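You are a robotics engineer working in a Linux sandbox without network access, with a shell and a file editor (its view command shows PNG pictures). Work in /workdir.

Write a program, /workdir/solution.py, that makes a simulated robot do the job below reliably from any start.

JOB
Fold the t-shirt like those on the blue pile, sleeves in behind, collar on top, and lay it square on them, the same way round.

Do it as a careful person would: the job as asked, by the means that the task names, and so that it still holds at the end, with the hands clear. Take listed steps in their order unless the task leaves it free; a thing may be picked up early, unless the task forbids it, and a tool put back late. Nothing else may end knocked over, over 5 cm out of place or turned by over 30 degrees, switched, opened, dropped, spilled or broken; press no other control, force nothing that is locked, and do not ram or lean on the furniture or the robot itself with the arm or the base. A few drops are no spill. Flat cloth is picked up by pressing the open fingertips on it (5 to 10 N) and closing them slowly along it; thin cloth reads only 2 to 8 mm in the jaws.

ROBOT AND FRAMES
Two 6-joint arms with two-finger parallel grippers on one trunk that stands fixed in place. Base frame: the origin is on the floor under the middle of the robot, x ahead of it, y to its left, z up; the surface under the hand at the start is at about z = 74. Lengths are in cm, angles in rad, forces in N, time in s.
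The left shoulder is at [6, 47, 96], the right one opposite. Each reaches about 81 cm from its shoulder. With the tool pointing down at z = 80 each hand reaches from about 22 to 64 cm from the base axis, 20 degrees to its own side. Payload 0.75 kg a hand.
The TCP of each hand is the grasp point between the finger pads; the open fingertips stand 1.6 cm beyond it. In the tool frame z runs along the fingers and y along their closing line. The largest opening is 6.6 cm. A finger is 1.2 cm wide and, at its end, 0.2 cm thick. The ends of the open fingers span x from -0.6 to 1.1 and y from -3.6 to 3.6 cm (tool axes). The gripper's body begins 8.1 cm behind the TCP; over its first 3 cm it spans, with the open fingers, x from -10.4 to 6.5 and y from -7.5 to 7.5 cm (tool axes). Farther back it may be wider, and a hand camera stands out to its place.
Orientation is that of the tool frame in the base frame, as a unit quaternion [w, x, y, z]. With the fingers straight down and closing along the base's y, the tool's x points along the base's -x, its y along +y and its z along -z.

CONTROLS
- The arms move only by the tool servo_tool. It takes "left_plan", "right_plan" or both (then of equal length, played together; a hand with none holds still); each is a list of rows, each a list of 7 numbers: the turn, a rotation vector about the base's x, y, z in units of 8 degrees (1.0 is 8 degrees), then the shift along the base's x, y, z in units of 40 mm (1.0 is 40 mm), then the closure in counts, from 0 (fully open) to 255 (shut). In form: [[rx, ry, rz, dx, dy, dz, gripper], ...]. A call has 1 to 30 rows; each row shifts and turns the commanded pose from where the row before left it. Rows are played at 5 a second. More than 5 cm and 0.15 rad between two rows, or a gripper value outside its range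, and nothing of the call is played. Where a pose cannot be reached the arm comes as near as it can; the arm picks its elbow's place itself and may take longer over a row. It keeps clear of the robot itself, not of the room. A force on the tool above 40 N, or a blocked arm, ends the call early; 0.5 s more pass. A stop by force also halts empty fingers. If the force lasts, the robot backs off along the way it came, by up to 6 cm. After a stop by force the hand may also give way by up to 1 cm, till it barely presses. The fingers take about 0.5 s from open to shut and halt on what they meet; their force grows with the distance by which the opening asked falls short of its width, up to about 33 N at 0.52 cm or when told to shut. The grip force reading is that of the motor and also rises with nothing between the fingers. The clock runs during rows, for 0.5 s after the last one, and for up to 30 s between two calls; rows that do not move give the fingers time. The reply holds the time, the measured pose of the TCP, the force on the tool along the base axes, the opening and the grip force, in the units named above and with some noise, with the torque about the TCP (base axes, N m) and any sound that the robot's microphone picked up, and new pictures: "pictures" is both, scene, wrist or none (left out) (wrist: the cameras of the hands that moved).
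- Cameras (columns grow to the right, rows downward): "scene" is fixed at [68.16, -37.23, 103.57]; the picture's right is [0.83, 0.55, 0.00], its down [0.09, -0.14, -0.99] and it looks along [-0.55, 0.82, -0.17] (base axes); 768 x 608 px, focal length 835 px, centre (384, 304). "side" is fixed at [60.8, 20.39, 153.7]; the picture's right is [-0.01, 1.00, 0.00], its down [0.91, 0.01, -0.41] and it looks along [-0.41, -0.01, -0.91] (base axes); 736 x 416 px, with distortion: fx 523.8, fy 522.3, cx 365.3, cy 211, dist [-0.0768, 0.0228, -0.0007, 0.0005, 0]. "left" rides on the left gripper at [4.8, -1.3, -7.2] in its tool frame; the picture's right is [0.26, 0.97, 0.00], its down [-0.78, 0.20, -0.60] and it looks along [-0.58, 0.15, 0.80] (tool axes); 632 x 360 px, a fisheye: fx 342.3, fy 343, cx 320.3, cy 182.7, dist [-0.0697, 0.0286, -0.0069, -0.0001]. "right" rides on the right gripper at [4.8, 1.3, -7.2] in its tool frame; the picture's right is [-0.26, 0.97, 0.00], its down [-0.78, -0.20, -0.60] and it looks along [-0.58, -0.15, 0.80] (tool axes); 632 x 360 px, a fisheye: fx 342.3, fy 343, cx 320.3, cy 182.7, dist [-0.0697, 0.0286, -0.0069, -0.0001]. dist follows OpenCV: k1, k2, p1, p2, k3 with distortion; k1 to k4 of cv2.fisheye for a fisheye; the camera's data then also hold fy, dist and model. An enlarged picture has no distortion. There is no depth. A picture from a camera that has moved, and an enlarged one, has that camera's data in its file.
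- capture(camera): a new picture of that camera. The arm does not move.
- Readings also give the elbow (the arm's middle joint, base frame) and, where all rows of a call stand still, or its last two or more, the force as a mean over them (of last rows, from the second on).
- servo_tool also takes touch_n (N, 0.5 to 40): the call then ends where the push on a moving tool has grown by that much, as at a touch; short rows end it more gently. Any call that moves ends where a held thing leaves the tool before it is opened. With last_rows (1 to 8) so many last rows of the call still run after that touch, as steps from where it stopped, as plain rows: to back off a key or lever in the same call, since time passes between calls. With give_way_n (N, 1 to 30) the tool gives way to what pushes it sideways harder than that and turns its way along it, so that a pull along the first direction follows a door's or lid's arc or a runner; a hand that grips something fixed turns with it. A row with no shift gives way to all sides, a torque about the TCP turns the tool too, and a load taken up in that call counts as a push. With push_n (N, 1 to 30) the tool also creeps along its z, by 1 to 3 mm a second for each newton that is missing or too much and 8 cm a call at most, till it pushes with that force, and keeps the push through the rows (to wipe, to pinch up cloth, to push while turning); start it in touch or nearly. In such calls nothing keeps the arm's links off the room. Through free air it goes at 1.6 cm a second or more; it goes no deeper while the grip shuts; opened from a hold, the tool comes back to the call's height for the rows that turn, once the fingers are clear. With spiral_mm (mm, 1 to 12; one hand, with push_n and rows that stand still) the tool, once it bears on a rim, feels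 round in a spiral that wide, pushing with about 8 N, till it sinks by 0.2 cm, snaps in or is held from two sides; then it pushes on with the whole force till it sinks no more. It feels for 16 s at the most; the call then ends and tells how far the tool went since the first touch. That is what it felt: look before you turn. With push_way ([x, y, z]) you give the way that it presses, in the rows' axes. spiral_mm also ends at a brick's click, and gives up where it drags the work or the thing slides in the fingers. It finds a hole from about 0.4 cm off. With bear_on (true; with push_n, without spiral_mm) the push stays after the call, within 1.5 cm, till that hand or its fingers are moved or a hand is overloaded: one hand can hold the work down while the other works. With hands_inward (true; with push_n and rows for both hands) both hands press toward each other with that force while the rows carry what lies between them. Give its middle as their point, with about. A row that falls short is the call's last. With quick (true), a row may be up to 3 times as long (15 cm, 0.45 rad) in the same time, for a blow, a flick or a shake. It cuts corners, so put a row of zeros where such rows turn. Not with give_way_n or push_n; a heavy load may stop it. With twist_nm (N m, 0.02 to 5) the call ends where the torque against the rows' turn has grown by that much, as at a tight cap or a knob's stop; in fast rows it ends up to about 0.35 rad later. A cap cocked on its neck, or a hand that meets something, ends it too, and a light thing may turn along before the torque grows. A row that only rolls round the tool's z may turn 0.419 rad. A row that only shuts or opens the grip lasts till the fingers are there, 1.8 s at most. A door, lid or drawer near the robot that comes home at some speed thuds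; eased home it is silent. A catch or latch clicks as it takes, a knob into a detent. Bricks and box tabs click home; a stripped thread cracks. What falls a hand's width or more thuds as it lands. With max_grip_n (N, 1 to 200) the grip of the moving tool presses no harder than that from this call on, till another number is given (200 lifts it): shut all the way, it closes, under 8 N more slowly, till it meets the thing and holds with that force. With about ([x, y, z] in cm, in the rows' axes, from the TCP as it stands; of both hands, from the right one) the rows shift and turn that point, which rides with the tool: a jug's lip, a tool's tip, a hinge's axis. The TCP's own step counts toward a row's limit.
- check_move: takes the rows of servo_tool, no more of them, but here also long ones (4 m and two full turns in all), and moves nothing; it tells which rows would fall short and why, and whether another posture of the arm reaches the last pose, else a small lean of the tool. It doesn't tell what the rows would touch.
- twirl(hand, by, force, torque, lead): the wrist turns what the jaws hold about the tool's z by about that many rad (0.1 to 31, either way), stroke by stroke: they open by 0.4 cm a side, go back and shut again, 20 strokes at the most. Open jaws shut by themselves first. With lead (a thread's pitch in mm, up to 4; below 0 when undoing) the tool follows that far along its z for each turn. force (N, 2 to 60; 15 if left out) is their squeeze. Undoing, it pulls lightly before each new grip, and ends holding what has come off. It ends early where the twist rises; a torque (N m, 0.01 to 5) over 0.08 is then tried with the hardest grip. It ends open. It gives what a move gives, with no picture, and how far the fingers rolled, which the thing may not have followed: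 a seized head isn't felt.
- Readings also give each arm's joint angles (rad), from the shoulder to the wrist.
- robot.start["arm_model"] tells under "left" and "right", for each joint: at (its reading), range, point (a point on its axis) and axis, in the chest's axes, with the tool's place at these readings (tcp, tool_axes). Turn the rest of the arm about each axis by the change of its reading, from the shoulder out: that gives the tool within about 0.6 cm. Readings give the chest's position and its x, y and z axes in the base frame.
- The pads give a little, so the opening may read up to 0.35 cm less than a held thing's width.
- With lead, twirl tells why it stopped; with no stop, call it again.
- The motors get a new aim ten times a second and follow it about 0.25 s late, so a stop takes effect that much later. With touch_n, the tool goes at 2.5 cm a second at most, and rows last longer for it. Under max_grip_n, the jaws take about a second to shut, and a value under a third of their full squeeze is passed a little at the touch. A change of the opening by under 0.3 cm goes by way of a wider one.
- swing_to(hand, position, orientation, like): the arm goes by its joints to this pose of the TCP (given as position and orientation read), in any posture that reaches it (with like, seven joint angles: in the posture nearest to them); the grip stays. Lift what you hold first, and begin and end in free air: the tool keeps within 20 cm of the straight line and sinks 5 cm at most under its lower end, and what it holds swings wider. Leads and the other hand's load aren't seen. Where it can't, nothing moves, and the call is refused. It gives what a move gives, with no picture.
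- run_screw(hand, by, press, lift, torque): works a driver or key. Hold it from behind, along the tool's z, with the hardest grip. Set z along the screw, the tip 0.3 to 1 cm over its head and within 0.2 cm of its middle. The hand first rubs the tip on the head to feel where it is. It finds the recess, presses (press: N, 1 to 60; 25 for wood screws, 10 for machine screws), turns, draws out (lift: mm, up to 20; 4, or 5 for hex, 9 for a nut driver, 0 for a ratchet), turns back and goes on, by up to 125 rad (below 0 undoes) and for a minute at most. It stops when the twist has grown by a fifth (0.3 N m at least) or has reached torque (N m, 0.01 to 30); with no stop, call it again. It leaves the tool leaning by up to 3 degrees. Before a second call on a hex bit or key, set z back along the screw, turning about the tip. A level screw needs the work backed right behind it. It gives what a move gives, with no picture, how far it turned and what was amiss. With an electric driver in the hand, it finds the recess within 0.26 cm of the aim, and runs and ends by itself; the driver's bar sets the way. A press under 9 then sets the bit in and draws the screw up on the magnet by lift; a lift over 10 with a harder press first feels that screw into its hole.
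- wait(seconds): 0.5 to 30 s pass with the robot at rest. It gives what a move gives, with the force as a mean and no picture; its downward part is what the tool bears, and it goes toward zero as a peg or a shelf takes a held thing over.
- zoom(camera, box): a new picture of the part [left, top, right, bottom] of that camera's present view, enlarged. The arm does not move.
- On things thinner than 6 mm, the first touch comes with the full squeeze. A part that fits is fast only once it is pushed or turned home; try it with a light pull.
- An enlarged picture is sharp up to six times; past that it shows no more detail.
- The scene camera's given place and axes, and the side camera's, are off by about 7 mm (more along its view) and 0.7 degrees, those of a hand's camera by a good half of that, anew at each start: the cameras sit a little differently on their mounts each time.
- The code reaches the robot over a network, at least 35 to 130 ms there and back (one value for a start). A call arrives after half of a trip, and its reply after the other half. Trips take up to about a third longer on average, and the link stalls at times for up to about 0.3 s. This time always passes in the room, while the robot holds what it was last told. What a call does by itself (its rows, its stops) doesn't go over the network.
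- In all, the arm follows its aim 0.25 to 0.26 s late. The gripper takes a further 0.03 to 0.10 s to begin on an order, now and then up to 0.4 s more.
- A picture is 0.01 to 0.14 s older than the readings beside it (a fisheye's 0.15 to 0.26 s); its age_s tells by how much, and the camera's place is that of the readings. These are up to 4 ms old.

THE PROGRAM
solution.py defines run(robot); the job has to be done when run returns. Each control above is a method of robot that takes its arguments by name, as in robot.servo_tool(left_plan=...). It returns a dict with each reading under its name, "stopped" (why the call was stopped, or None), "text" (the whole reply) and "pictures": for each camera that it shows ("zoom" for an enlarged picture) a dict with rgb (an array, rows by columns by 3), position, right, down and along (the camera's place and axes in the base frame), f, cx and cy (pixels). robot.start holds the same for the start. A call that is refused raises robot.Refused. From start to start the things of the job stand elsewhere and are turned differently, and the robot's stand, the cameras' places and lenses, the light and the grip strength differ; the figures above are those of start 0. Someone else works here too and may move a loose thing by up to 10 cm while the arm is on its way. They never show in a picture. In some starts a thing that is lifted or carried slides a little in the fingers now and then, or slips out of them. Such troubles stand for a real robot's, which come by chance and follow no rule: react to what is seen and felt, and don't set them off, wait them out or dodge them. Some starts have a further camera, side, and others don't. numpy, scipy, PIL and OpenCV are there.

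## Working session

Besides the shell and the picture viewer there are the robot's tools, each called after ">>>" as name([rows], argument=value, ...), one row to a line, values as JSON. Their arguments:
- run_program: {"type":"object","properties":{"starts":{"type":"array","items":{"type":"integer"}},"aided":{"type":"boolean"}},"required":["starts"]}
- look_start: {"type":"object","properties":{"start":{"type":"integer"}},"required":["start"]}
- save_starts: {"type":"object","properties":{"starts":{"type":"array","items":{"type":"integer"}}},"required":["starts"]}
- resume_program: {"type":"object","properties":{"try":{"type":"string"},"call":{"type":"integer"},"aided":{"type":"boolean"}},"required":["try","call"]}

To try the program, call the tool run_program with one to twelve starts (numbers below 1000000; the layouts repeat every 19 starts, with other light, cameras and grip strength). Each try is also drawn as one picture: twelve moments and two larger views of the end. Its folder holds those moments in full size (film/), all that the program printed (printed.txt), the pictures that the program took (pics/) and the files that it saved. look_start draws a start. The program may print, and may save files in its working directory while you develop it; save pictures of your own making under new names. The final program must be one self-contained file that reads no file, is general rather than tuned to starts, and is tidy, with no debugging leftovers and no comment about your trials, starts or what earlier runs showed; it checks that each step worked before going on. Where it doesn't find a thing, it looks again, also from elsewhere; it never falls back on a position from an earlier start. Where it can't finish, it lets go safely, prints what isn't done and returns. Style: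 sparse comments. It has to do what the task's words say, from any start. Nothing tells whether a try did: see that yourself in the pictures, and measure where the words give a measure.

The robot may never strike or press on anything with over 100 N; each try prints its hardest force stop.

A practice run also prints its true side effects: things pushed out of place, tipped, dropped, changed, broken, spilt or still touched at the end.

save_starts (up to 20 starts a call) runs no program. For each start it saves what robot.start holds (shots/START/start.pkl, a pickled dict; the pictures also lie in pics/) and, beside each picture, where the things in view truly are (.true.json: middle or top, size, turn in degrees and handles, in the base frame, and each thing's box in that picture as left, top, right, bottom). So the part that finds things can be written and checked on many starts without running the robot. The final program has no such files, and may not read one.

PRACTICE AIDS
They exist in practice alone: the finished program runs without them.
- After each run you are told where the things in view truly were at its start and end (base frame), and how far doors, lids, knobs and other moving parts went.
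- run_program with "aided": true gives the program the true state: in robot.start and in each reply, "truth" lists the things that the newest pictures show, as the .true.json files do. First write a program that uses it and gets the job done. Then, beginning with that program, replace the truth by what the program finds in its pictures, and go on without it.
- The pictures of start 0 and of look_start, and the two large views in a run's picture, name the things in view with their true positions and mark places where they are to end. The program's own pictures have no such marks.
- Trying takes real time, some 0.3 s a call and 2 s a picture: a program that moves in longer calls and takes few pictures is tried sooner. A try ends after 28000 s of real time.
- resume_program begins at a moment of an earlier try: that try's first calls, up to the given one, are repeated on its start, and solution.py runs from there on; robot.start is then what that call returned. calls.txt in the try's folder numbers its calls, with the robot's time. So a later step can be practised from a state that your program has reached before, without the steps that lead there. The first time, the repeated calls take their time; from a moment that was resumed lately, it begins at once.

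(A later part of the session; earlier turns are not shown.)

View /workdir/pics/o.png

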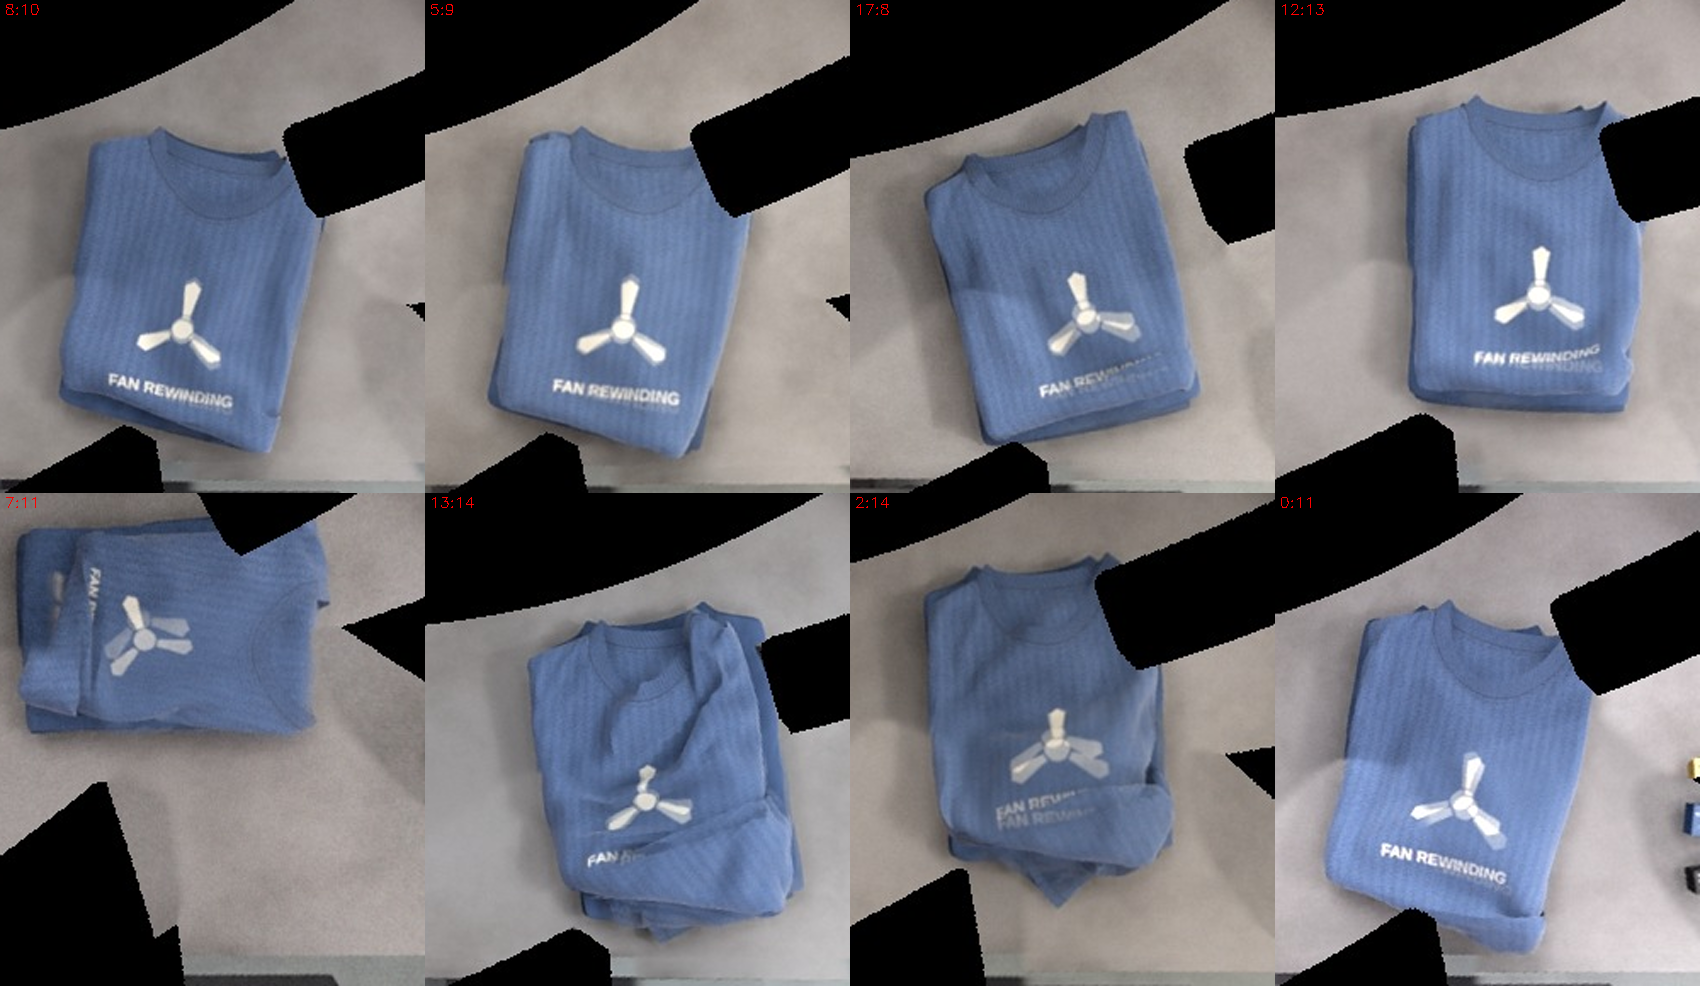

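View /workdir/runs/011_start17/film.png

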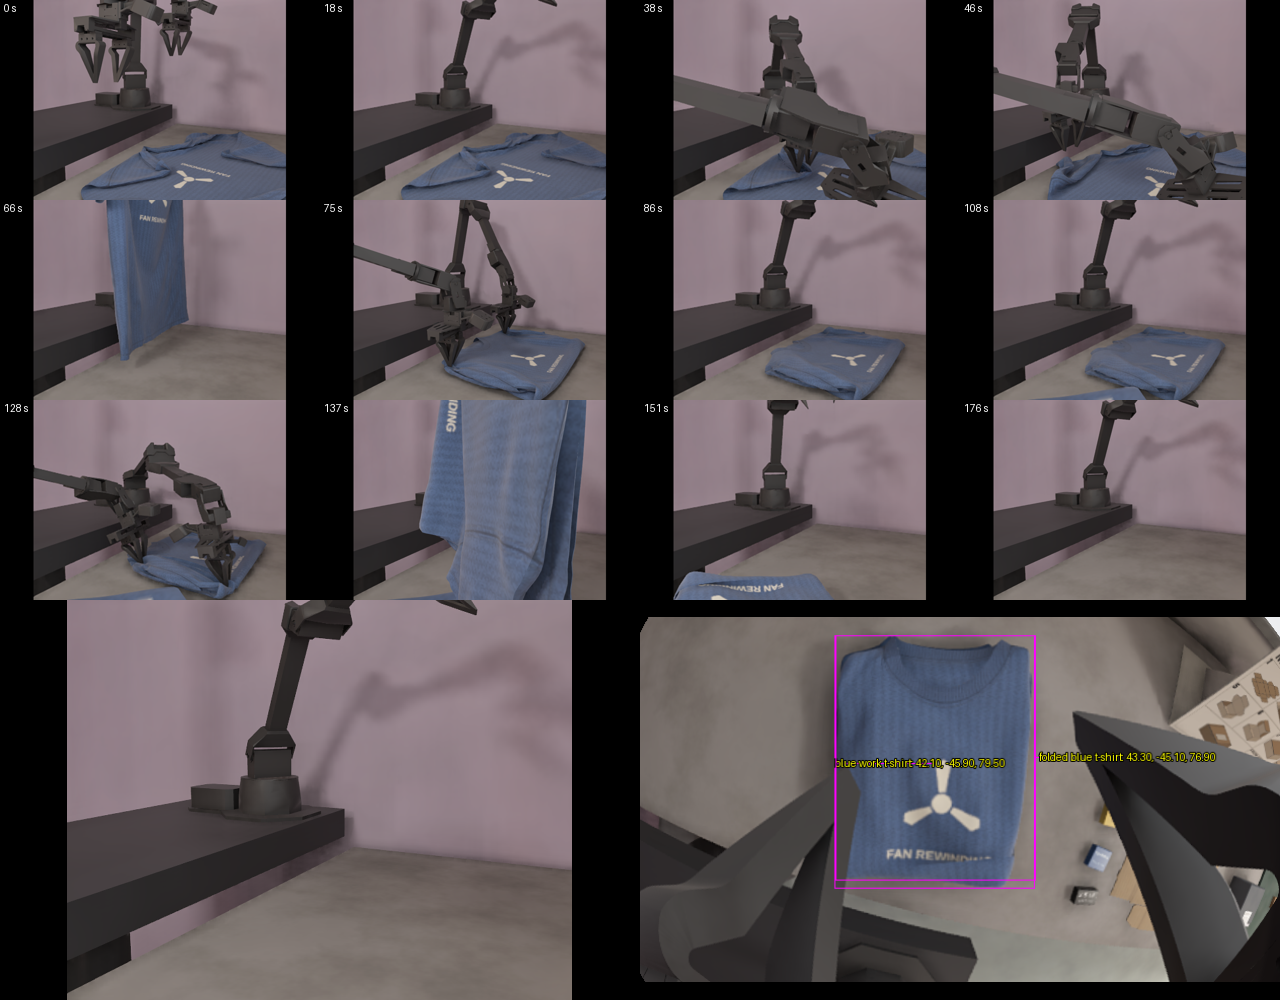

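```bash
cd /workdir && ls && ls dev src && cat dev/build.sh && cat src/a_core.py src/b_eye.py
```

```text
dev
old
pics
runs
shots
solution.py
src
start0
dev:
build.sh
cam.py
canon.py
dry.py
dry2.py
e1.py
e2.py
e3.py
e4.py
fake.py
lib0.py
lib1.py
logs.py
maps.py
pnp.py
pnp2.py
pnp3.py
pnp4.py
rec.py
sheet.py
t2.py
t3.py
t4.py
t5.py
t6.py
tcal.py
var.py

src:
a_core.py
b_eye.py
c_shape.py
d_hands.py
e_job.py
cd /workdir; cat src/a_core.py src/b_eye.py src/c_shape.py src/d_hands.py src/e_job.py > solution.py
[ "$1" = final ] || cat dev/var.py dev/rec.py $1 >> solution.py
"""Fold the t-shirt and lay it on the blue pile.

Points on the table are complex numbers x + iy in cm; angles are in degrees.
A pose is [x, y, z of the fingertips, yaw, lean x, lean y, opening].
"""
import contextlib
import itertools

import cv2
import numpy as np
from scipy import ndimage
from scipy.spatial.transform import Rotation as Rot

HANDS = ("left", "right")
TABLE = 74.0
OPEN = 6.6
TIP = 1.6
DOWN = Rot.from_matrix(np.diag([-1.0, 1.0, -1.0]))
UP = np.array([0.0, 0.0, 1.0])


class Trouble(Exception):
    pass


def way(angle):
    return np.exp(1j * np.radians(angle))


def angle(c):
    return np.degrees(np.angle(c))


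def unit(c):
    return c / abs(c)


def dot(a, b):
    return (a * np.conj(b)).real


def flat(p):
    return complex(p[0], p[1])


def pose(at, height, yaw, lean=0j, opening=0.0):
    return np.array([at.real, at.imag, TABLE + height, yaw, lean.real, lean.imag, opening])


def shifted(q, by=0j, up=0.0, opening=None):
    q = q + [by.real, by.imag, up, 0, 0, 0, 0]
    if opening is not None:
        q[6] = opening
    return q


def attitude(q):
    lean = Rot.from_rotvec(np.stack([q[..., 5], -q[..., 4], 0 * q[..., 4]], -1), degrees=True)
    return lean * Rot.from_rotvec(q[..., 3:4] * UP, degrees=True) * DOWN


def pose_of(tip, turn, yaw_near, opening):
    z = turn.apply(UP)
    lean = unit(flat(z) + 1e-9) * np.degrees(np.arccos(np.clip(-z[2], -1, 1)))
    q = pose(flat(tip), tip[2] - TABLE, yaw_near, lean, opening)
    q[3] -= (attitude(q).inv() * turn).as_rotvec(degrees=True)[2]
    return q


class Arm:
    """Geometry of one arm, and the fitted difference between its readings and its true pose."""

    SPREAD = np.repeat([2.5, 0.3, 0.25, 0.4, 0.35], [6, 6, 3, 3, 3])
    BODY = np.array([(-10.4, 0, -9.7), (6.5, 0, -9.7), (0, 7.5, -9.7), (0, -7.5, -9.7)])

    def __init__(self, start, hand):
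        model = start["arm_model"][hand]
        points = np.array(model["point"])
        self.shoulder = points[1] + start["chest position"]
        self.foot = flat(self.shoulder)
        self.upper = np.linalg.norm(points[3] - points[1])
        self.fore = np.linalg.norm(points[5] - points[3])
        self.hand = np.linalg.norm(model["tcp"] - points[5]) + TIP
        self.errors = np.zeros(len(self.SPREAD))

    def links(self, q):
        tool = attitude(q).as_matrix()
        wrist = q[:3] - self.hand * tool[:, 2]
        d = wrist - self.shoulder
        span = np.linalg.norm(d)
        bend = (self.upper ** 2 + span ** 2 - self.fore ** 2) / (2 * self.upper * span)
        stoop = np.arctan2(abs(flat(d)), d[2]) - np.arccos(min(bend, 1.0))
        out = unit(flat(d)) * np.sin(stoop)
        elbow = self.shoulder + self.upper * np.array([out.real, out.imag, np.cos(stoop)])
        fore = (wrist - elbow) / np.linalg.norm(wrist - elbow)
        across = np.array([-d[1], d[0], 0]) / abs(flat(d))
        hinge = np.cross(fore, tool[:, 2])
        axes = np.array([UP, across, across, fore, hinge / np.linalg.norm(hinge), tool[:, 2]])
        return elbow, wrist, axes, tool

    def reaches(self, q):
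        elbow, wrist, axes, tool = self.links(q)
        return (np.linalg.norm(wrist - self.shoulder) < self.upper + self.fore - 0.9
                and elbow[2] > self.shoulder[2] + 5.2
                and -0.5 < axes[3] @ axes[5] < 0.975
                and axes[4] @ axes[1] > 0.2
                and axes[4] @ tool[:, 1] > -0.985
                and q[2] + (self.BODY @ tool[2]).min() > TABLE + 1)

    def leaning(self, at, height, yaw, opening=0.0, toward=None, least=0.0, most=100.0):
        """The most upright command that brings the fingertips to the point."""
        toward = unit(at - self.foot) if toward is None else toward
        for lean in np.arange(least, most, 3.0):
            q = pose(at, height, yaw, toward * lean, opening)
            if self.reaches(q) and self.reaches(self.aimed(q)):
                return self.aimed(q)
        raise Trouble("a place that is needed lies out of reach")

    def eased(self, q):
        """The command, leaning further out if it has to."""
        out = unit(flat(q) - self.foot)
        more = (q + [0, 0, 0, 0, lean * out.real, lean * out.imag, 0] for lean in range(0, 40, 2))
        return next(filter(self.reaches, more), q)

    def level(self, at, height, yaw, opening):
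        """Like leaning, with both fingertips at one height and room to press; the yaw yields as far as it must."""
        outward = angle(at - self.foot)
        for most in (32, 47):
            for turn in np.linspace(yaw, outward + 160 * round((yaw - outward) / 200), 12):
                with contextlib.suppress(Trouble):
                    toward = way(turn) * np.sign(dot(way(turn), at - self.foot))
                    return shifted(self.leaning(at, height - 1.5, turn, opening, toward, most=most), up=1.5)
        raise Trouble("a place that is needed lies out of reach")

    def error_basis(self, q):
        """Maps the error terms to a turn (degrees) about the fingertips and a shift (cm)."""
        elbow, wrist, axes, tool = self.links(q)
        pivots = np.array([self.shoulder, self.shoulder, elbow, wrist, wrist, wrist])
        basis = np.zeros((6, len(self.SPREAD)))
        basis[:3, :6] = basis[:3, 6:12] = axes.T
        basis[3:, 6:12] = np.radians(np.cross(axes, q[:3] - pivots)).T
        basis[3:, 12:15] = np.eye(3)
        basis[:3, 15:18] = basis[3:, 18:] = tool
        return basis

    def aimed(self, q):
        """What to ask for so that the fingers truly get to q."""
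        error = self.error_basis(q)[:, :15] @ self.errors[:15]
        return pose_of(q[:3] - error[3:], Rot.from_rotvec(-error[:3], degrees=True) * attitude(q), q[3], q[6])


class Rig:
    """Moves the hands through absolute poses."""

    def __init__(self, robot):
        self.robot = robot
        self.reply = robot.start
        self.arm = {h: Arm(robot.start, h) for h in HANDS}
        self.goal = {h: np.zeros(7) for h in HANDS}
        self.goal = {h: self.read(h) for h in HANDS}
        for q in self.goal.values():
            q[3:6] *= np.abs(q[3:6]).max() > 3

    def read(self, hand):
        w, *xyz = self.reply[hand + "_orientation"]
        turn = Rot.from_quat([*xyz, w])
        tip = self.reply[hand + "_position"] + turn.apply(TIP * UP)
        return pose_of(tip, turn, self.goal[hand][3], self.reply[hand + "_opening"])

    def force(self, hand):
        return np.array(self.reply.get(hand + "_mean force") or self.reply[hand + "_contact_force"])

    @staticmethod
    def rows(track):
        turns = attitude(track)
        return np.c_[(turns[1:] * turns[:-1].inv()).as_rotvec(degrees=True) / 8,
                     np.diff(track[:, :3] - turns.apply(TIP * UP), axis=0) / 4,
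                     np.clip(255 * (1 - track[1:, 6] / OPEN), 0, 255)]

    def tracks(self, paths, step, twist, least, pause):
        tracks = {h: self.goal[h][None] for h in paths}
        for stops in zip(*(np.atleast_2d(p) for p in paths.values())):
            count = least
            while True:
                legs = {h: np.linspace(tracks[h][-1], q, count + 1) for h, q in zip(paths, stops)}
                rows = np.vstack([self.rows(leg) for leg in legs.values()])
                excess = max(np.linalg.norm(rows[:, :3], axis=1).max() * 8 / twist,
                             np.linalg.norm(rows[:, 3:6], axis=1).max() * 4 / step)
                if excess <= 1:
                    break
                count = max(count + 1, int(count * excess))
            tracks = {h: np.vstack([tracks[h], legs[h][1:]]) for h in paths}
        return {h: np.vstack([t] + [t[-1]] * pause) for h, t in tracks.items()}

    def move(self, paths, step=4.5, least=1, pause=0, **options):
        """Plays the paths together; False if the robot ended the move early."""
        if step > 5:
            options["quick"] = True
        tracks = self.tracks(paths, step, 18 if step > 5 else 8.4, least, pause)
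        for first in range(0, len(next(iter(tracks.values()))) - 1, 30):
            parts = {h: t[first:first + 31] for h, t in tracks.items()}
            self.reply = self.robot.servo_tool(**{h + "_plan": self.rows(t).tolist() for h, t in parts.items()},
                                               **options)
            if self.reply["stopped"] or "out of reach" in self.reply["text"]:
                for h, t in parts.items():
                    self.resume_from(h, t)
                return False
            self.goal.update({h: t[-1] for h, t in parts.items()})
        return True

    def resume_from(self, hand, track):
        fine = np.vstack([np.linspace(a, b, 8) for a, b in zip(track, track[1:])])
        now = self.read(hand)
        gap = np.linalg.norm(fine[:, :3] - now[:3], axis=1) + 15 * (attitude(fine) * attitude(now).inv()).magnitude()
        self.goal[hand] = fine[gap.argmin()]
        if gap.min() > 1.8:
            self.goal[hand][:6] = self.read(hand)[:6]

    def go(self, paths, **options):
        if not self.move(paths, **options):
            raise Trouble("a move was cut short: " + (self.reply["stopped"] or "out of reach"))


class Grid:
    """A top view of the table."""

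    def __init__(self, low=8 - 76j, high=90 + 66j, scale=5):
        self.low, self.scale = low, scale
        self.cells = np.add.outer(np.arange(low.real, high.real, 1 / scale), 1j * np.arange(low.imag, high.imag, 1 / scale))

    def place(self, pixels):
        pixels = np.reshape(pixels, (-1, 2))
        return self.low + (pixels[:, 1] + 1j * pixels[:, 0]) / self.scale

    def value(self, image, at):
        at = (np.asarray(at) - self.low) * self.scale
        return image[np.clip(np.rint(at.real).astype(int), 0, image.shape[0] - 1),
                     np.clip(np.rint(at.imag).astype(int), 0, image.shape[1] - 1)]


GRID = Grid()


def disc(size):
    return cv2.getStructuringElement(cv2.MORPH_ELLIPSE, (size, size))


class View:
    """One picture of a hand's fisheye camera, taken with open fingers."""

    FINGERS = ([(-20, 238), (205, 138), (236, 165), (212, 370), (-20, 370)],
               [(422, 84), (660, 108), (660, 370), (508, 370), (422, 135)])

    def __init__(self, picture, hand, arms, poses):
        self.picture, self.hand, self.arm = picture, hand, arms[hand]
        self.tip = poses[hand][:3]
        self.basis = self.arm.error_basis(poses[hand])
        self.own_error = np.zeros(6)
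        self.settle()
        self.clear = np.ones(picture["rgb"].shape[:2], np.uint8)
        for finger in self.FINGERS:
            finger = np.array(finger)
            if hand == "left":
                finger[:, 0] = 2 * picture["cx"] - finger[:, 0]
            cv2.fillPoly(self.clear, [finger], 0)
        other = HANDS[hand == "left"]
        elbow, wrist, _, tool = arms[other].links(poses[other])
        balls = [(p, 6) for p in np.linspace(elbow, wrist, 8)]
        balls += [(poses[other][:3] + tool @ p, r) for p, r in
                  (((0, 0, -4), 6), ((0, 0, -11), 9), ((0, 0, -17), 7), ((-9, 0, -14), 6))]
        for centre, radius in balls:
            u, v = self.pixels(centre)
            size = picture["f"] * radius / np.linalg.norm(centre - self.place)
            cv2.circle(self.clear, (int(u), int(v)), int(1.15 * size), 0, -1)
        self.clear = cv2.erode(self.clear, disc(19))

    def settle(self):
        error = self.basis @ self.arm.errors + self.own_error
        turn = Rot.from_rotvec(error[:3], degrees=True)
        self.axes = turn.apply([self.picture[k] for k in ("right", "down", "along")])
        self.place = self.tip + turn.apply(self.picture["position"] - self.tip) + error[3:]

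    def bent(self, theta):
        k, t2 = self.picture["dist"].tolist(), theta * theta
        return theta * (1 + t2 * (k[0] + t2 * (k[1] + t2 * (k[2] + t2 * k[3]))))

    def pixels(self, points):
        p = self.picture
        x, y, z = np.moveaxis(((points - self.place) @ self.axes.T).astype(np.float32), -1, 0)
        r = np.sqrt(x * x + y * y) + 1e-6
        theta = np.arctan2(r, z)
        gain = self.bent(theta) / r
        return np.where(theta < 1.1, p["f"] * x * gain + p["cx"] - 0.5, -5000), p["fy"] * y * gain + p["cy"] - 0.5

    def from_above(self, height):
        """The picture laid on the level plane at that height, and where it is of use."""
        u, v = self.pixels(np.dstack([GRID.cells.real, GRID.cells.imag, np.full(GRID.cells.shape, TABLE + height)]))
        u, v = u.astype(np.float32), v.astype(np.float32)
        steep = np.abs(GRID.cells - flat(self.place)) < 1.6 * (self.place[2] - TABLE - height)
        return (cv2.remap(self.picture["rgb"], u, v, cv2.INTER_CUBIC, borderMode=cv2.BORDER_REPLICATE),
                (cv2.remap(self.clear, u, v, cv2.INTER_NEAREST) > 0) & steep)

    def rays(self, at, height):
        return (np.c_[at.real, at.imag, np.full(len(at), TABLE + height)] - self.place) @ self.axes.T

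    def hits(self, rays, height):
        """Where the rays meet the plane, their slope, and how that changes with the view's six errors."""
        d = rays @ self.axes
        slope = d[:, :2] / d[:, 2:]
        points = self.place + d / d[:, 2:] * (TABLE + height - self.place[2])[:, None]
        motion = np.concatenate([np.radians(np.cross(np.eye(3), (points - self.tip)[:, None])),
                                 np.broadcast_to(np.eye(3), (len(d), 3, 3))], 1)
        change = motion[:, :, :2] - motion[:, :, 2:] * slope[:, None]
        return points[:, :2], slope, change.transpose(0, 2, 1)


def blueness(rgb):
    rgb = cv2.GaussianBlur(rgb.astype(np.float32), (0, 0), 0.8)
    return (rgb[..., 2] - rgb[..., 0]) / (rgb[..., 2] + rgb[..., 0] + 8)


BLUE = 0.14


def texture(rgb, seen):
    grey = np.log(rgb.astype(np.float32).mean(-1) + 5)
    both = np.dstack([grey, blueness(rgb)]) * seen[..., None]
    weight = seen.astype(np.float32)

    def smooth(sigma):
        return cv2.GaussianBlur(both, (0, 0), sigma) / (cv2.GaussianBlur(weight, (0, 0), sigma)[..., None] + 1e-4)

    return (smooth(0.8) - smooth(5)) * weight[..., None]


def near_cloth(rgb, seen, margin):
    cloth = cv2.morphologyEx(((blueness(rgb) > BLUE) & seen).astype(np.uint8), cv2.MORPH_OPEN, disc(5))
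    return cv2.dilate(cloth, np.ones((13, 13))) & cv2.erode(seen.astype(np.uint8), np.ones((margin, margin)), borderValue=0)


def rough_matches(views):
    """Pairs of views with the table points that look alike in both, however far off the views are."""
    sift = cv2.SIFT_create(400, contrastThreshold=0.012)
    found = []
    for view in views:
        rgb, seen = view.from_above(0.4)
        keys, marks = sift.detectAndCompute(np.ascontiguousarray(rgb[..., 0]), near_cloth(rgb, seen, 9))
        found.append((GRID.place([k.pt for k in keys]), way(np.array([k.angle for k in keys])), marks))
    for (i, (a, turn_a, marks_a)), (j, (b, turn_b, marks_b)) in itertools.combinations(enumerate(found), 2):
        if min(len(a), len(b)) < 5:
            continue
        cost = (marks_a ** 2).sum(1)[:, None] + (marks_b ** 2).sum(1) - 2 * marks_a @ marks_b.T
        cost[(np.abs(a[:, None] - b) > 18) | (dot(turn_a[:, None], turn_b) < 0.85)] = 3e5
        two = np.partition(cost, 1, axis=1)
        good = (two[:, 0] < 0.6 * two[:, 1]) & (two[:, 0] < 9e4)
        a, b = a[good], b[cost.argmin(1)[good]]
        agree = (np.abs((a - b)[:, None] - (a - b)) < 0.5 + 0.25 * np.abs(a[:, None] - a)).sum(1)
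        good = (agree >= 5) & (agree > 0.6 * len(a))
        if good.sum() >= 4:
            yield i, j, a[good], b[good]


def fine_matches(views, half=11, search=9):
    found = []
    for view in views:
        rgb, seen = view.from_above(0.4)
        image, usable = texture(rgb, seen), near_cloth(rgb, seen, 2 * half + 3)
        edge = half + search + 1
        usable[:edge] = usable[-edge:] = usable[:, :edge] = usable[:, -edge:] = 0
        corners = cv2.goodFeaturesToTrack(image[..., 0] - image[..., 1], 70, 0.004, 12, mask=usable, blockSize=9)
        found.append((image, usable, [] if corners is None else corners.reshape(-1, 2).astype(int)))
    for (i, (first, _, corners)), (j, (second, usable, _)) in itertools.combinations(enumerate(found), 2):
        pairs = []
        for u, v in corners:
            if not usable[v, u]:
                continue
            wide = half + search
            score = cv2.matchTemplate(second[v - wide:v + wide + 1, u - wide:u + wide + 1],
                                      first[v - half:v + half + 1, u - half:u + half + 1], cv2.TM_CCOEFF_NORMED)
            _, best, _, (x, y) = cv2.minMaxLoc(score)
            if best < 0.75 or min(x, y) == 0 or max(x, y) == 2 * search:
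                continue
            s = score[y - 1:y + 2, x - 1:x + 2]
            mixed = (s[0, 2] + s[2, 0] - s[0, 0] - s[2, 2]) / 4
            curve = np.array([[2 * best - s[1, 0] - s[1, 2], mixed], [mixed, 2 * best - s[0, 1] - s[2, 1]]])
            if np.linalg.eigvalsh(curve)[0] > 0.015:
                peak = np.linalg.solve(curve, [(s[1, 2] - s[1, 0]) / 2, (s[2, 1] - s[0, 1]) / 2])
                pairs.append([(u, v), peak + (u + x - search, v + y - search)])
        if len(pairs) >= 3:
            pairs = np.array(pairs)
            yield i, j, GRID.place(pairs[:, 0]), GRID.place(pairs[:, 1])


def adjust(views, matches, heights, fit_arms):
    """Robust least squares on the arms' and the views' errors, so that matched rays meet."""
    count = len(Arm.SPREAD)
    spread = np.r_[Arm.SPREAD, Arm.SPREAD, np.tile(np.repeat([0.25, 0.12], 3), len(views))]
    x = np.concatenate([next(v.arm.errors for v in views if v.hand == h) if fit_arms else np.zeros(count) for h in HANDS]
                       + [v.own_error for v in views])
    lifts = []
    for n, view in enumerate(views):
        lift = np.zeros((6, len(x)))
        lift[:, 2 * count + 6 * n:][:, :6] = np.eye(6)
        lift[:, count * HANDS.index(view.hand):][:, :count] = view.basis * fit_arms
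        lifts.append(lift)
    pairs = [(i, j, views[i].rays(a, 0.4), views[j].rays(b, 0.4), *heights((a + b) / 2)) for i, j, a, b in matches]
    miss = np.array([np.inf])
    for noise in (3, 1.5, 0.7, 0.35, 0.2, 0.12, 0.1, 0.1):
        normal, slope, misses = np.diag(spread ** -2.0), x / spread ** 2, []
        for i, j, rays_a, rays_b, height, doubt in pairs:
            (a, slant_a, move_a), (b, slant_b, move_b) = views[i].hits(rays_a, height), views[j].hits(rays_b, height)
            parallax = (slant_a - slant_b) * doubt[:, None]
            weight = np.linalg.inv(noise ** 2 * np.eye(2) + parallax[:, :, None] * parallax[:, None])
            size = np.einsum("ni,nij,nj->n", a - b, weight, a - b)
            weight /= (1 + size / 2)[:, None, None]
            move, lift = np.concatenate([move_a, -move_b], 2), np.vstack([lifts[i], lifts[j]])
            weighted = (weight @ move).reshape(-1, 12)
            normal += lift.T @ (weighted.T @ move.reshape(-1, 12)) @ lift
            slope += lift.T @ (weighted.T @ (a - b).ravel())
            misses.append(np.sqrt(size) * noise)
        x = x - np.linalg.solve(normal, slope)
        for n, view in enumerate(views):
            if fit_arms:
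                view.arm.errors = x[count * HANDS.index(view.hand):][:count]
            view.own_error = x[2 * count + 6 * n:][:6]
            view.settle()
        miss = np.concatenate(misses + [[np.inf]])
    return int((miss < 0.2).sum())


class Map:
    """The views merged into one top view."""

    def __init__(self, views, height=0.5):
        total, weights = 0, 1e-20
        for view in views:
            rgb, seen = view.from_above(height)
            slant = np.abs(GRID.cells - flat(view.place)) / (view.place[2] - TABLE)
            inside = np.minimum(cv2.distanceTransform(seen.astype(np.uint8), cv2.DIST_L2, 3) / 12, 1)
            weight = (inside ** 3 / (1 + slant ** 2) ** 10).astype(np.float32)
            total, weights = total + rgb * weight[..., None], weights + weight
        self.rgb = total / weights[..., None]
        self.seen = weights > 1e-15
        self.blue = cv2.morphologyEx((blueness(self.rgb) > BLUE).astype(np.uint8), cv2.MORPH_OPEN, disc(3))

    def blobs(self):
        labels, _ = ndimage.label(ndimage.binary_fill_holes(self.blue))
        areas = np.bincount(labels.ravel())[1:] / GRID.scale ** 2
        return [labels == n + 1 for n in np.argsort(-areas) if areas[n] > 300]


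def calibrate(views):
    def anywhere(at):
        return np.full(len(at), 0.4), np.full(len(at), 1.5)

    adjust(views, rough_matches(views), anywhere, True)
    top = Map(views)
    blobs = top.blobs()
    if not blobs:
        return 0
    shirt = cv2.dilate(blobs[0].astype(np.uint8), disc(15))
    printed = cv2.dilate((blobs[0] & (top.blue == 0)).astype(np.uint8), disc(9))

    def heights(at):
        return np.full(len(at), 0.35), np.where(GRID.value(printed, at), 0.2, np.where(GRID.value(shirt, at), 1.0, 30))

    return adjust(views, fine_matches(views), heights, True)
```

```bash
cd /workdir && cat src/c_shape.py src/d_hands.py
```

```text
class Garment:
    """A blue patch with a print. Its own coordinates run toward the collar (real) and to the left of that (imaginary)."""

    def __init__(self, top, blob):
        self.top, self.cells = top, GRID.cells[blob]
        inner = cv2.erode(blob.astype(np.uint8), disc(11)) > 0
        tint, light = blueness(top.rgb), top.rgb[..., 0]
        ink = inner & (tint < 0.6 * np.median(tint[inner])) & (light > 1.35 * np.median(light[inner]))
        labels = ndimage.label(cv2.dilate(ink.astype(np.uint8), disc(5)))[0] * ink
        if labels.max() < 2:
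            raise Trouble("the print of a shirt is not to be seen")
        emblem = labels == np.bincount(labels[ink]).argmax()
        self.emblem = self.origin = GRID.cells[emblem].mean()
        words = GRID.cells[ink & ~emblem & (np.abs(GRID.cells - self.emblem) < 14)]
        if len(words) < 25:
            raise Trouble("the print of a shirt is not to be seen")
        self.up = 1j * np.sqrt(unit(((words - words.mean()) ** 2).sum()))
        self.up *= np.sign(dot(self.up, self.emblem - words.mean()))

    def at(self, own):
        return self.origin + own * self.up

    def own(self, at):
        return (at - self.origin) / self.up

    def rim(self, start, toward):
        """The last cloth on a line, in own coordinates."""
        p = (self.own(self.cells) - start) / toward
        return start + toward * p.real[np.abs(p.imag) < 0.4].max(initial=-99)

    def extent(self, toward):
        return np.quantile(dot(self.own(self.cells), toward), 0.9995)

    def sides(self):
        stations = np.linspace(-self.extent(-1) + 4, self.extent(1) - 8, 15)
        return np.array([[self.rim(a, side) for a in stations] for side in (1j, -1j)])

    def squared(self, trust=1.0):
        """Turns the axes toward the two side edges and puts the origin in the middle."""
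        middle = self.sides().mean(0)
        self.skew = np.median(angle(middle[7:] - middle[:-7]))
        self.up *= way(trust * self.skew)
        left, right = np.median(self.sides().imag, axis=1)
        self.length, self.width = self.extent(1) + self.extent(-1), left - right
        self.origin = self.at(complex(self.extent(1) - self.length / 2, (left + right) / 2))
        return self


class Eye:
    """Looks at the table with the hand cameras. A stand is (bearing, distance, height, roll, lean) from the shoulder."""

    TOUR = [((-38, 42, 30, 0, 0), (45, 42, 30, 0, 0)),
            ((-22, 52, 26, -75, 10), (32, 52, 26, 75, 10)),
            ((-20, 58, 32, -150, 30), (42, 58, 32, 150, 30)),
            ((-42, 50, 28, 75, 10), (52, 40, 28, -60, 15))]
    SURVEY = [((-45, 48, 44, 150, 25), (25, 32, 44, -150, 20)),
              ((-35, 28, 44, 150, 25), (45, 48, 44, -150, 25)),
              ((-10, 52, 44, 140, 30), (25, 58, 44, -150, 40)),
              ((-30, 58, 44, 140, 40), (-5, 46, 44, -150, 30))]

    def __init__(self, rig):
        self.rig = rig
        self.views = []

    def stand(self, hand, bearing, distance, height, roll, lean):
        return pose(self.rig.arm[hand].foot + distance * way(bearing), height, bearing + roll, lean * way(bearing), OPEN)

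    def visit(self, stands, hands):
        views = []
        for pair in stands:
            self.rig.move({h: self.stand(h, *stand) for h, stand in zip(HANDS, pair) if h in hands}, step=8, pause=2)
            poses = {h: self.rig.read(h) for h in HANDS}
            views += [View(self.rig.robot.capture(camera=h)["pictures"][h], h, self.rig.arm, poses) for h in hands]
        return views

    def learn(self):
        for _ in range(2):
            close = self.visit(self.TOUR, HANDS)
            self.views = self.visit(self.SURVEY, HANDS)
            if calibrate(close + self.views) > 60:
                return
        raise Trouble("no shirt is to be seen")

    def survey(self):
        self.views = self.visit(self.SURVEY, HANDS)

    def glance(self, hand, at):
        out, side = at - self.rig.arm[hand].foot, 1 if hand == "left" else -1
        stands = [(angle(out) + side * turn, min(abs(out) + beyond, 60), 42, side * 150, 30) for turn, beyond in ((8, -18), (-4, 2))]
        self.views = self.visit(zip(stands, stands), [hand])

    def garment(self, near=None, low=0.5, high=0.5, within=True):
        """The patch nearest to a place, or the largest, whose edge rises from low to high."""
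        top = Map(self.views, high)
        top.blue &= within
        blobs = top.blobs()
        if not blobs:
            raise Trouble("no shirt is to be seen")
        blob = blobs[0] if near is None else min(blobs, key=lambda b: abs(GRID.cells[b].mean() - near))
        if high > low:
            blob = blob & ndimage.binary_fill_holes(Map(self.views, low).blue)
        return Garment(top, blob)


class Hands:
    """Pinches cloth, carries it and lets it go."""

    PLY = 0.08

    def __init__(self, rig):
        self.rig = rig

    def beside(self, hand, by=0j, up=0.0, opening=None):
        return self.rig.arm[hand].eased(shifted(self.rig.goal[hand], by, up, opening))

    def nudge(self, hands, by=0j, up=0.0, opening=None, **options):
        self.rig.move({h: self.beside(h, by, up, opening) for h in hands}, **options)

    def above(self, hand, q, height):
        at = flat(q) - min(height / 4, 4) * unit(flat(q) - self.rig.arm[hand].foot) * (q[0] > 33)
        return self.rig.arm[hand].leaning(at, height, q[3], q[6], least=0.7 * abs(flat(q[4:])))

    def approach(self, poses, gap):
        self.rig.go({h: self.above(h, q, 24) for h, q in poses.items()}, step=7)
        self.rig.go({h: [self.rig.arm[h].eased(shifted(q, up=up)) for up in (gap + 2, gap)] for h, q in poses.items()})

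    def settle(self, poses):
        """Moves to the poses, allowing for how far the hands now trail their commands."""
        lag = {h: np.r_[self.rig.read(h)[:3] - self.rig.goal[h][:3], 0, 0, 0, 0] for h in poses}
        self.rig.move({h: q - lag[h] for h, q in poses.items()}, step=2)

    def press(self, poses, force):
        self.approach(poses, 3.5)
        idle = {h: self.rig.force(h)[2] for h in poses}
        self.settle({h: shifted(q, up=-force / 14) for h, q in poses.items()})
        for _ in range(3):
            lack = {h: force - self.rig.force(h)[2] + idle[h] for h in poses}
            deeper = {h: shifted(self.rig.goal[h], up=-min(n / 9, 0.8)) for h, n in lack.items() if n > 0.3 * force + 0.5}
            if not deeper:
                break
            self.rig.move(deeper)

    def on_cloth(self, hand, at, yaw, opening, height=0.2):
        q = self.rig.arm[hand].level(at, height, yaw, opening)
        return shifted(q, up=0.9 * np.sin(np.radians(abs(flat(q[4:])))))

    def shut(self, hands):
        self.nudge(hands, up=-0.1, opening=0, least=5, pause=1)

    def plies(self, hand):
        return self.rig.read(hand)[6] / self.PLY

    def pinch(self, poses, force, plies):
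        self.press(poses, force)
        self.shut(poses)
        for _ in range(2):
            thin = [h for h in poses if self.plies(h) < plies]
            if thin:
                self.rig.move({h: [shifted(self.rig.goal[h], up=up, opening=min(poses[h][6] + 0.6, OPEN)) for up in (2, -0.5)]
                               for h in thin}, least=2)
                self.shut(thin)
        return all(self.plies(h) >= plies / 2 for h in poses)

    def rise(self, hands, by=0j):
        self.rig.move({h: [self.beside(h, by, 4), self.above(h, shifted(self.rig.goal[h], by), 22)] for h in hands})

    def bar(self, hold, middle, heading, height):
        """Both hands' commands for a station, which is drawn in a little if an arm falls short of it."""
        for _ in range(8):
            poses = []
            try:
                for hand, side in zip(HANDS, (0.5, -0.5)):
                    arm = self.rig.arm[hand]
                    poses.append(arm.leaning(middle + side * hold.span * way(heading), height,
                                             heading + hold.twist[hand], least=min(height / 2, 18)))
                return poses
            except Trouble:
                middle += unit(arm.foot - middle)
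        raise Trouble("a place that is needed lies out of reach")

    def carry(self, hold, stations, **options):
        """Both hands go through the stations (middle, heading from right to left, height) as if joined by a bar."""
        path = []
        for station in np.array(stations, complex):
            count = int(np.linalg.norm(np.abs(station - hold.station) * [1, 0.3, 1]) / 12) + 2
            path += [self.bar(hold, s[0], *s[1:].real) for s in np.linspace(hold.station, station, count)[1:]]
            hold.station = station
        self.rig.go(dict(zip(HANDS, zip(*path))), **options)
        if min(map(self.plies, HANDS)) < 0.6:
            raise Trouble("the shirt slipped out of a hand")


class Hold:
    """How the two hands stand to each other while they hold the shirt taut."""

    def __init__(self, rig, stretch):
        left, right = (flat(rig.read(h)) for h in HANDS)
        self.span = abs(left - right) + stretch
        heading = 90 + angle((left - right) / 1j)
        self.station = np.array([(left + right) / 2, heading, 0.5])
        self.twist = {h: rig.goal[h][3] - heading for h in HANDS}
```

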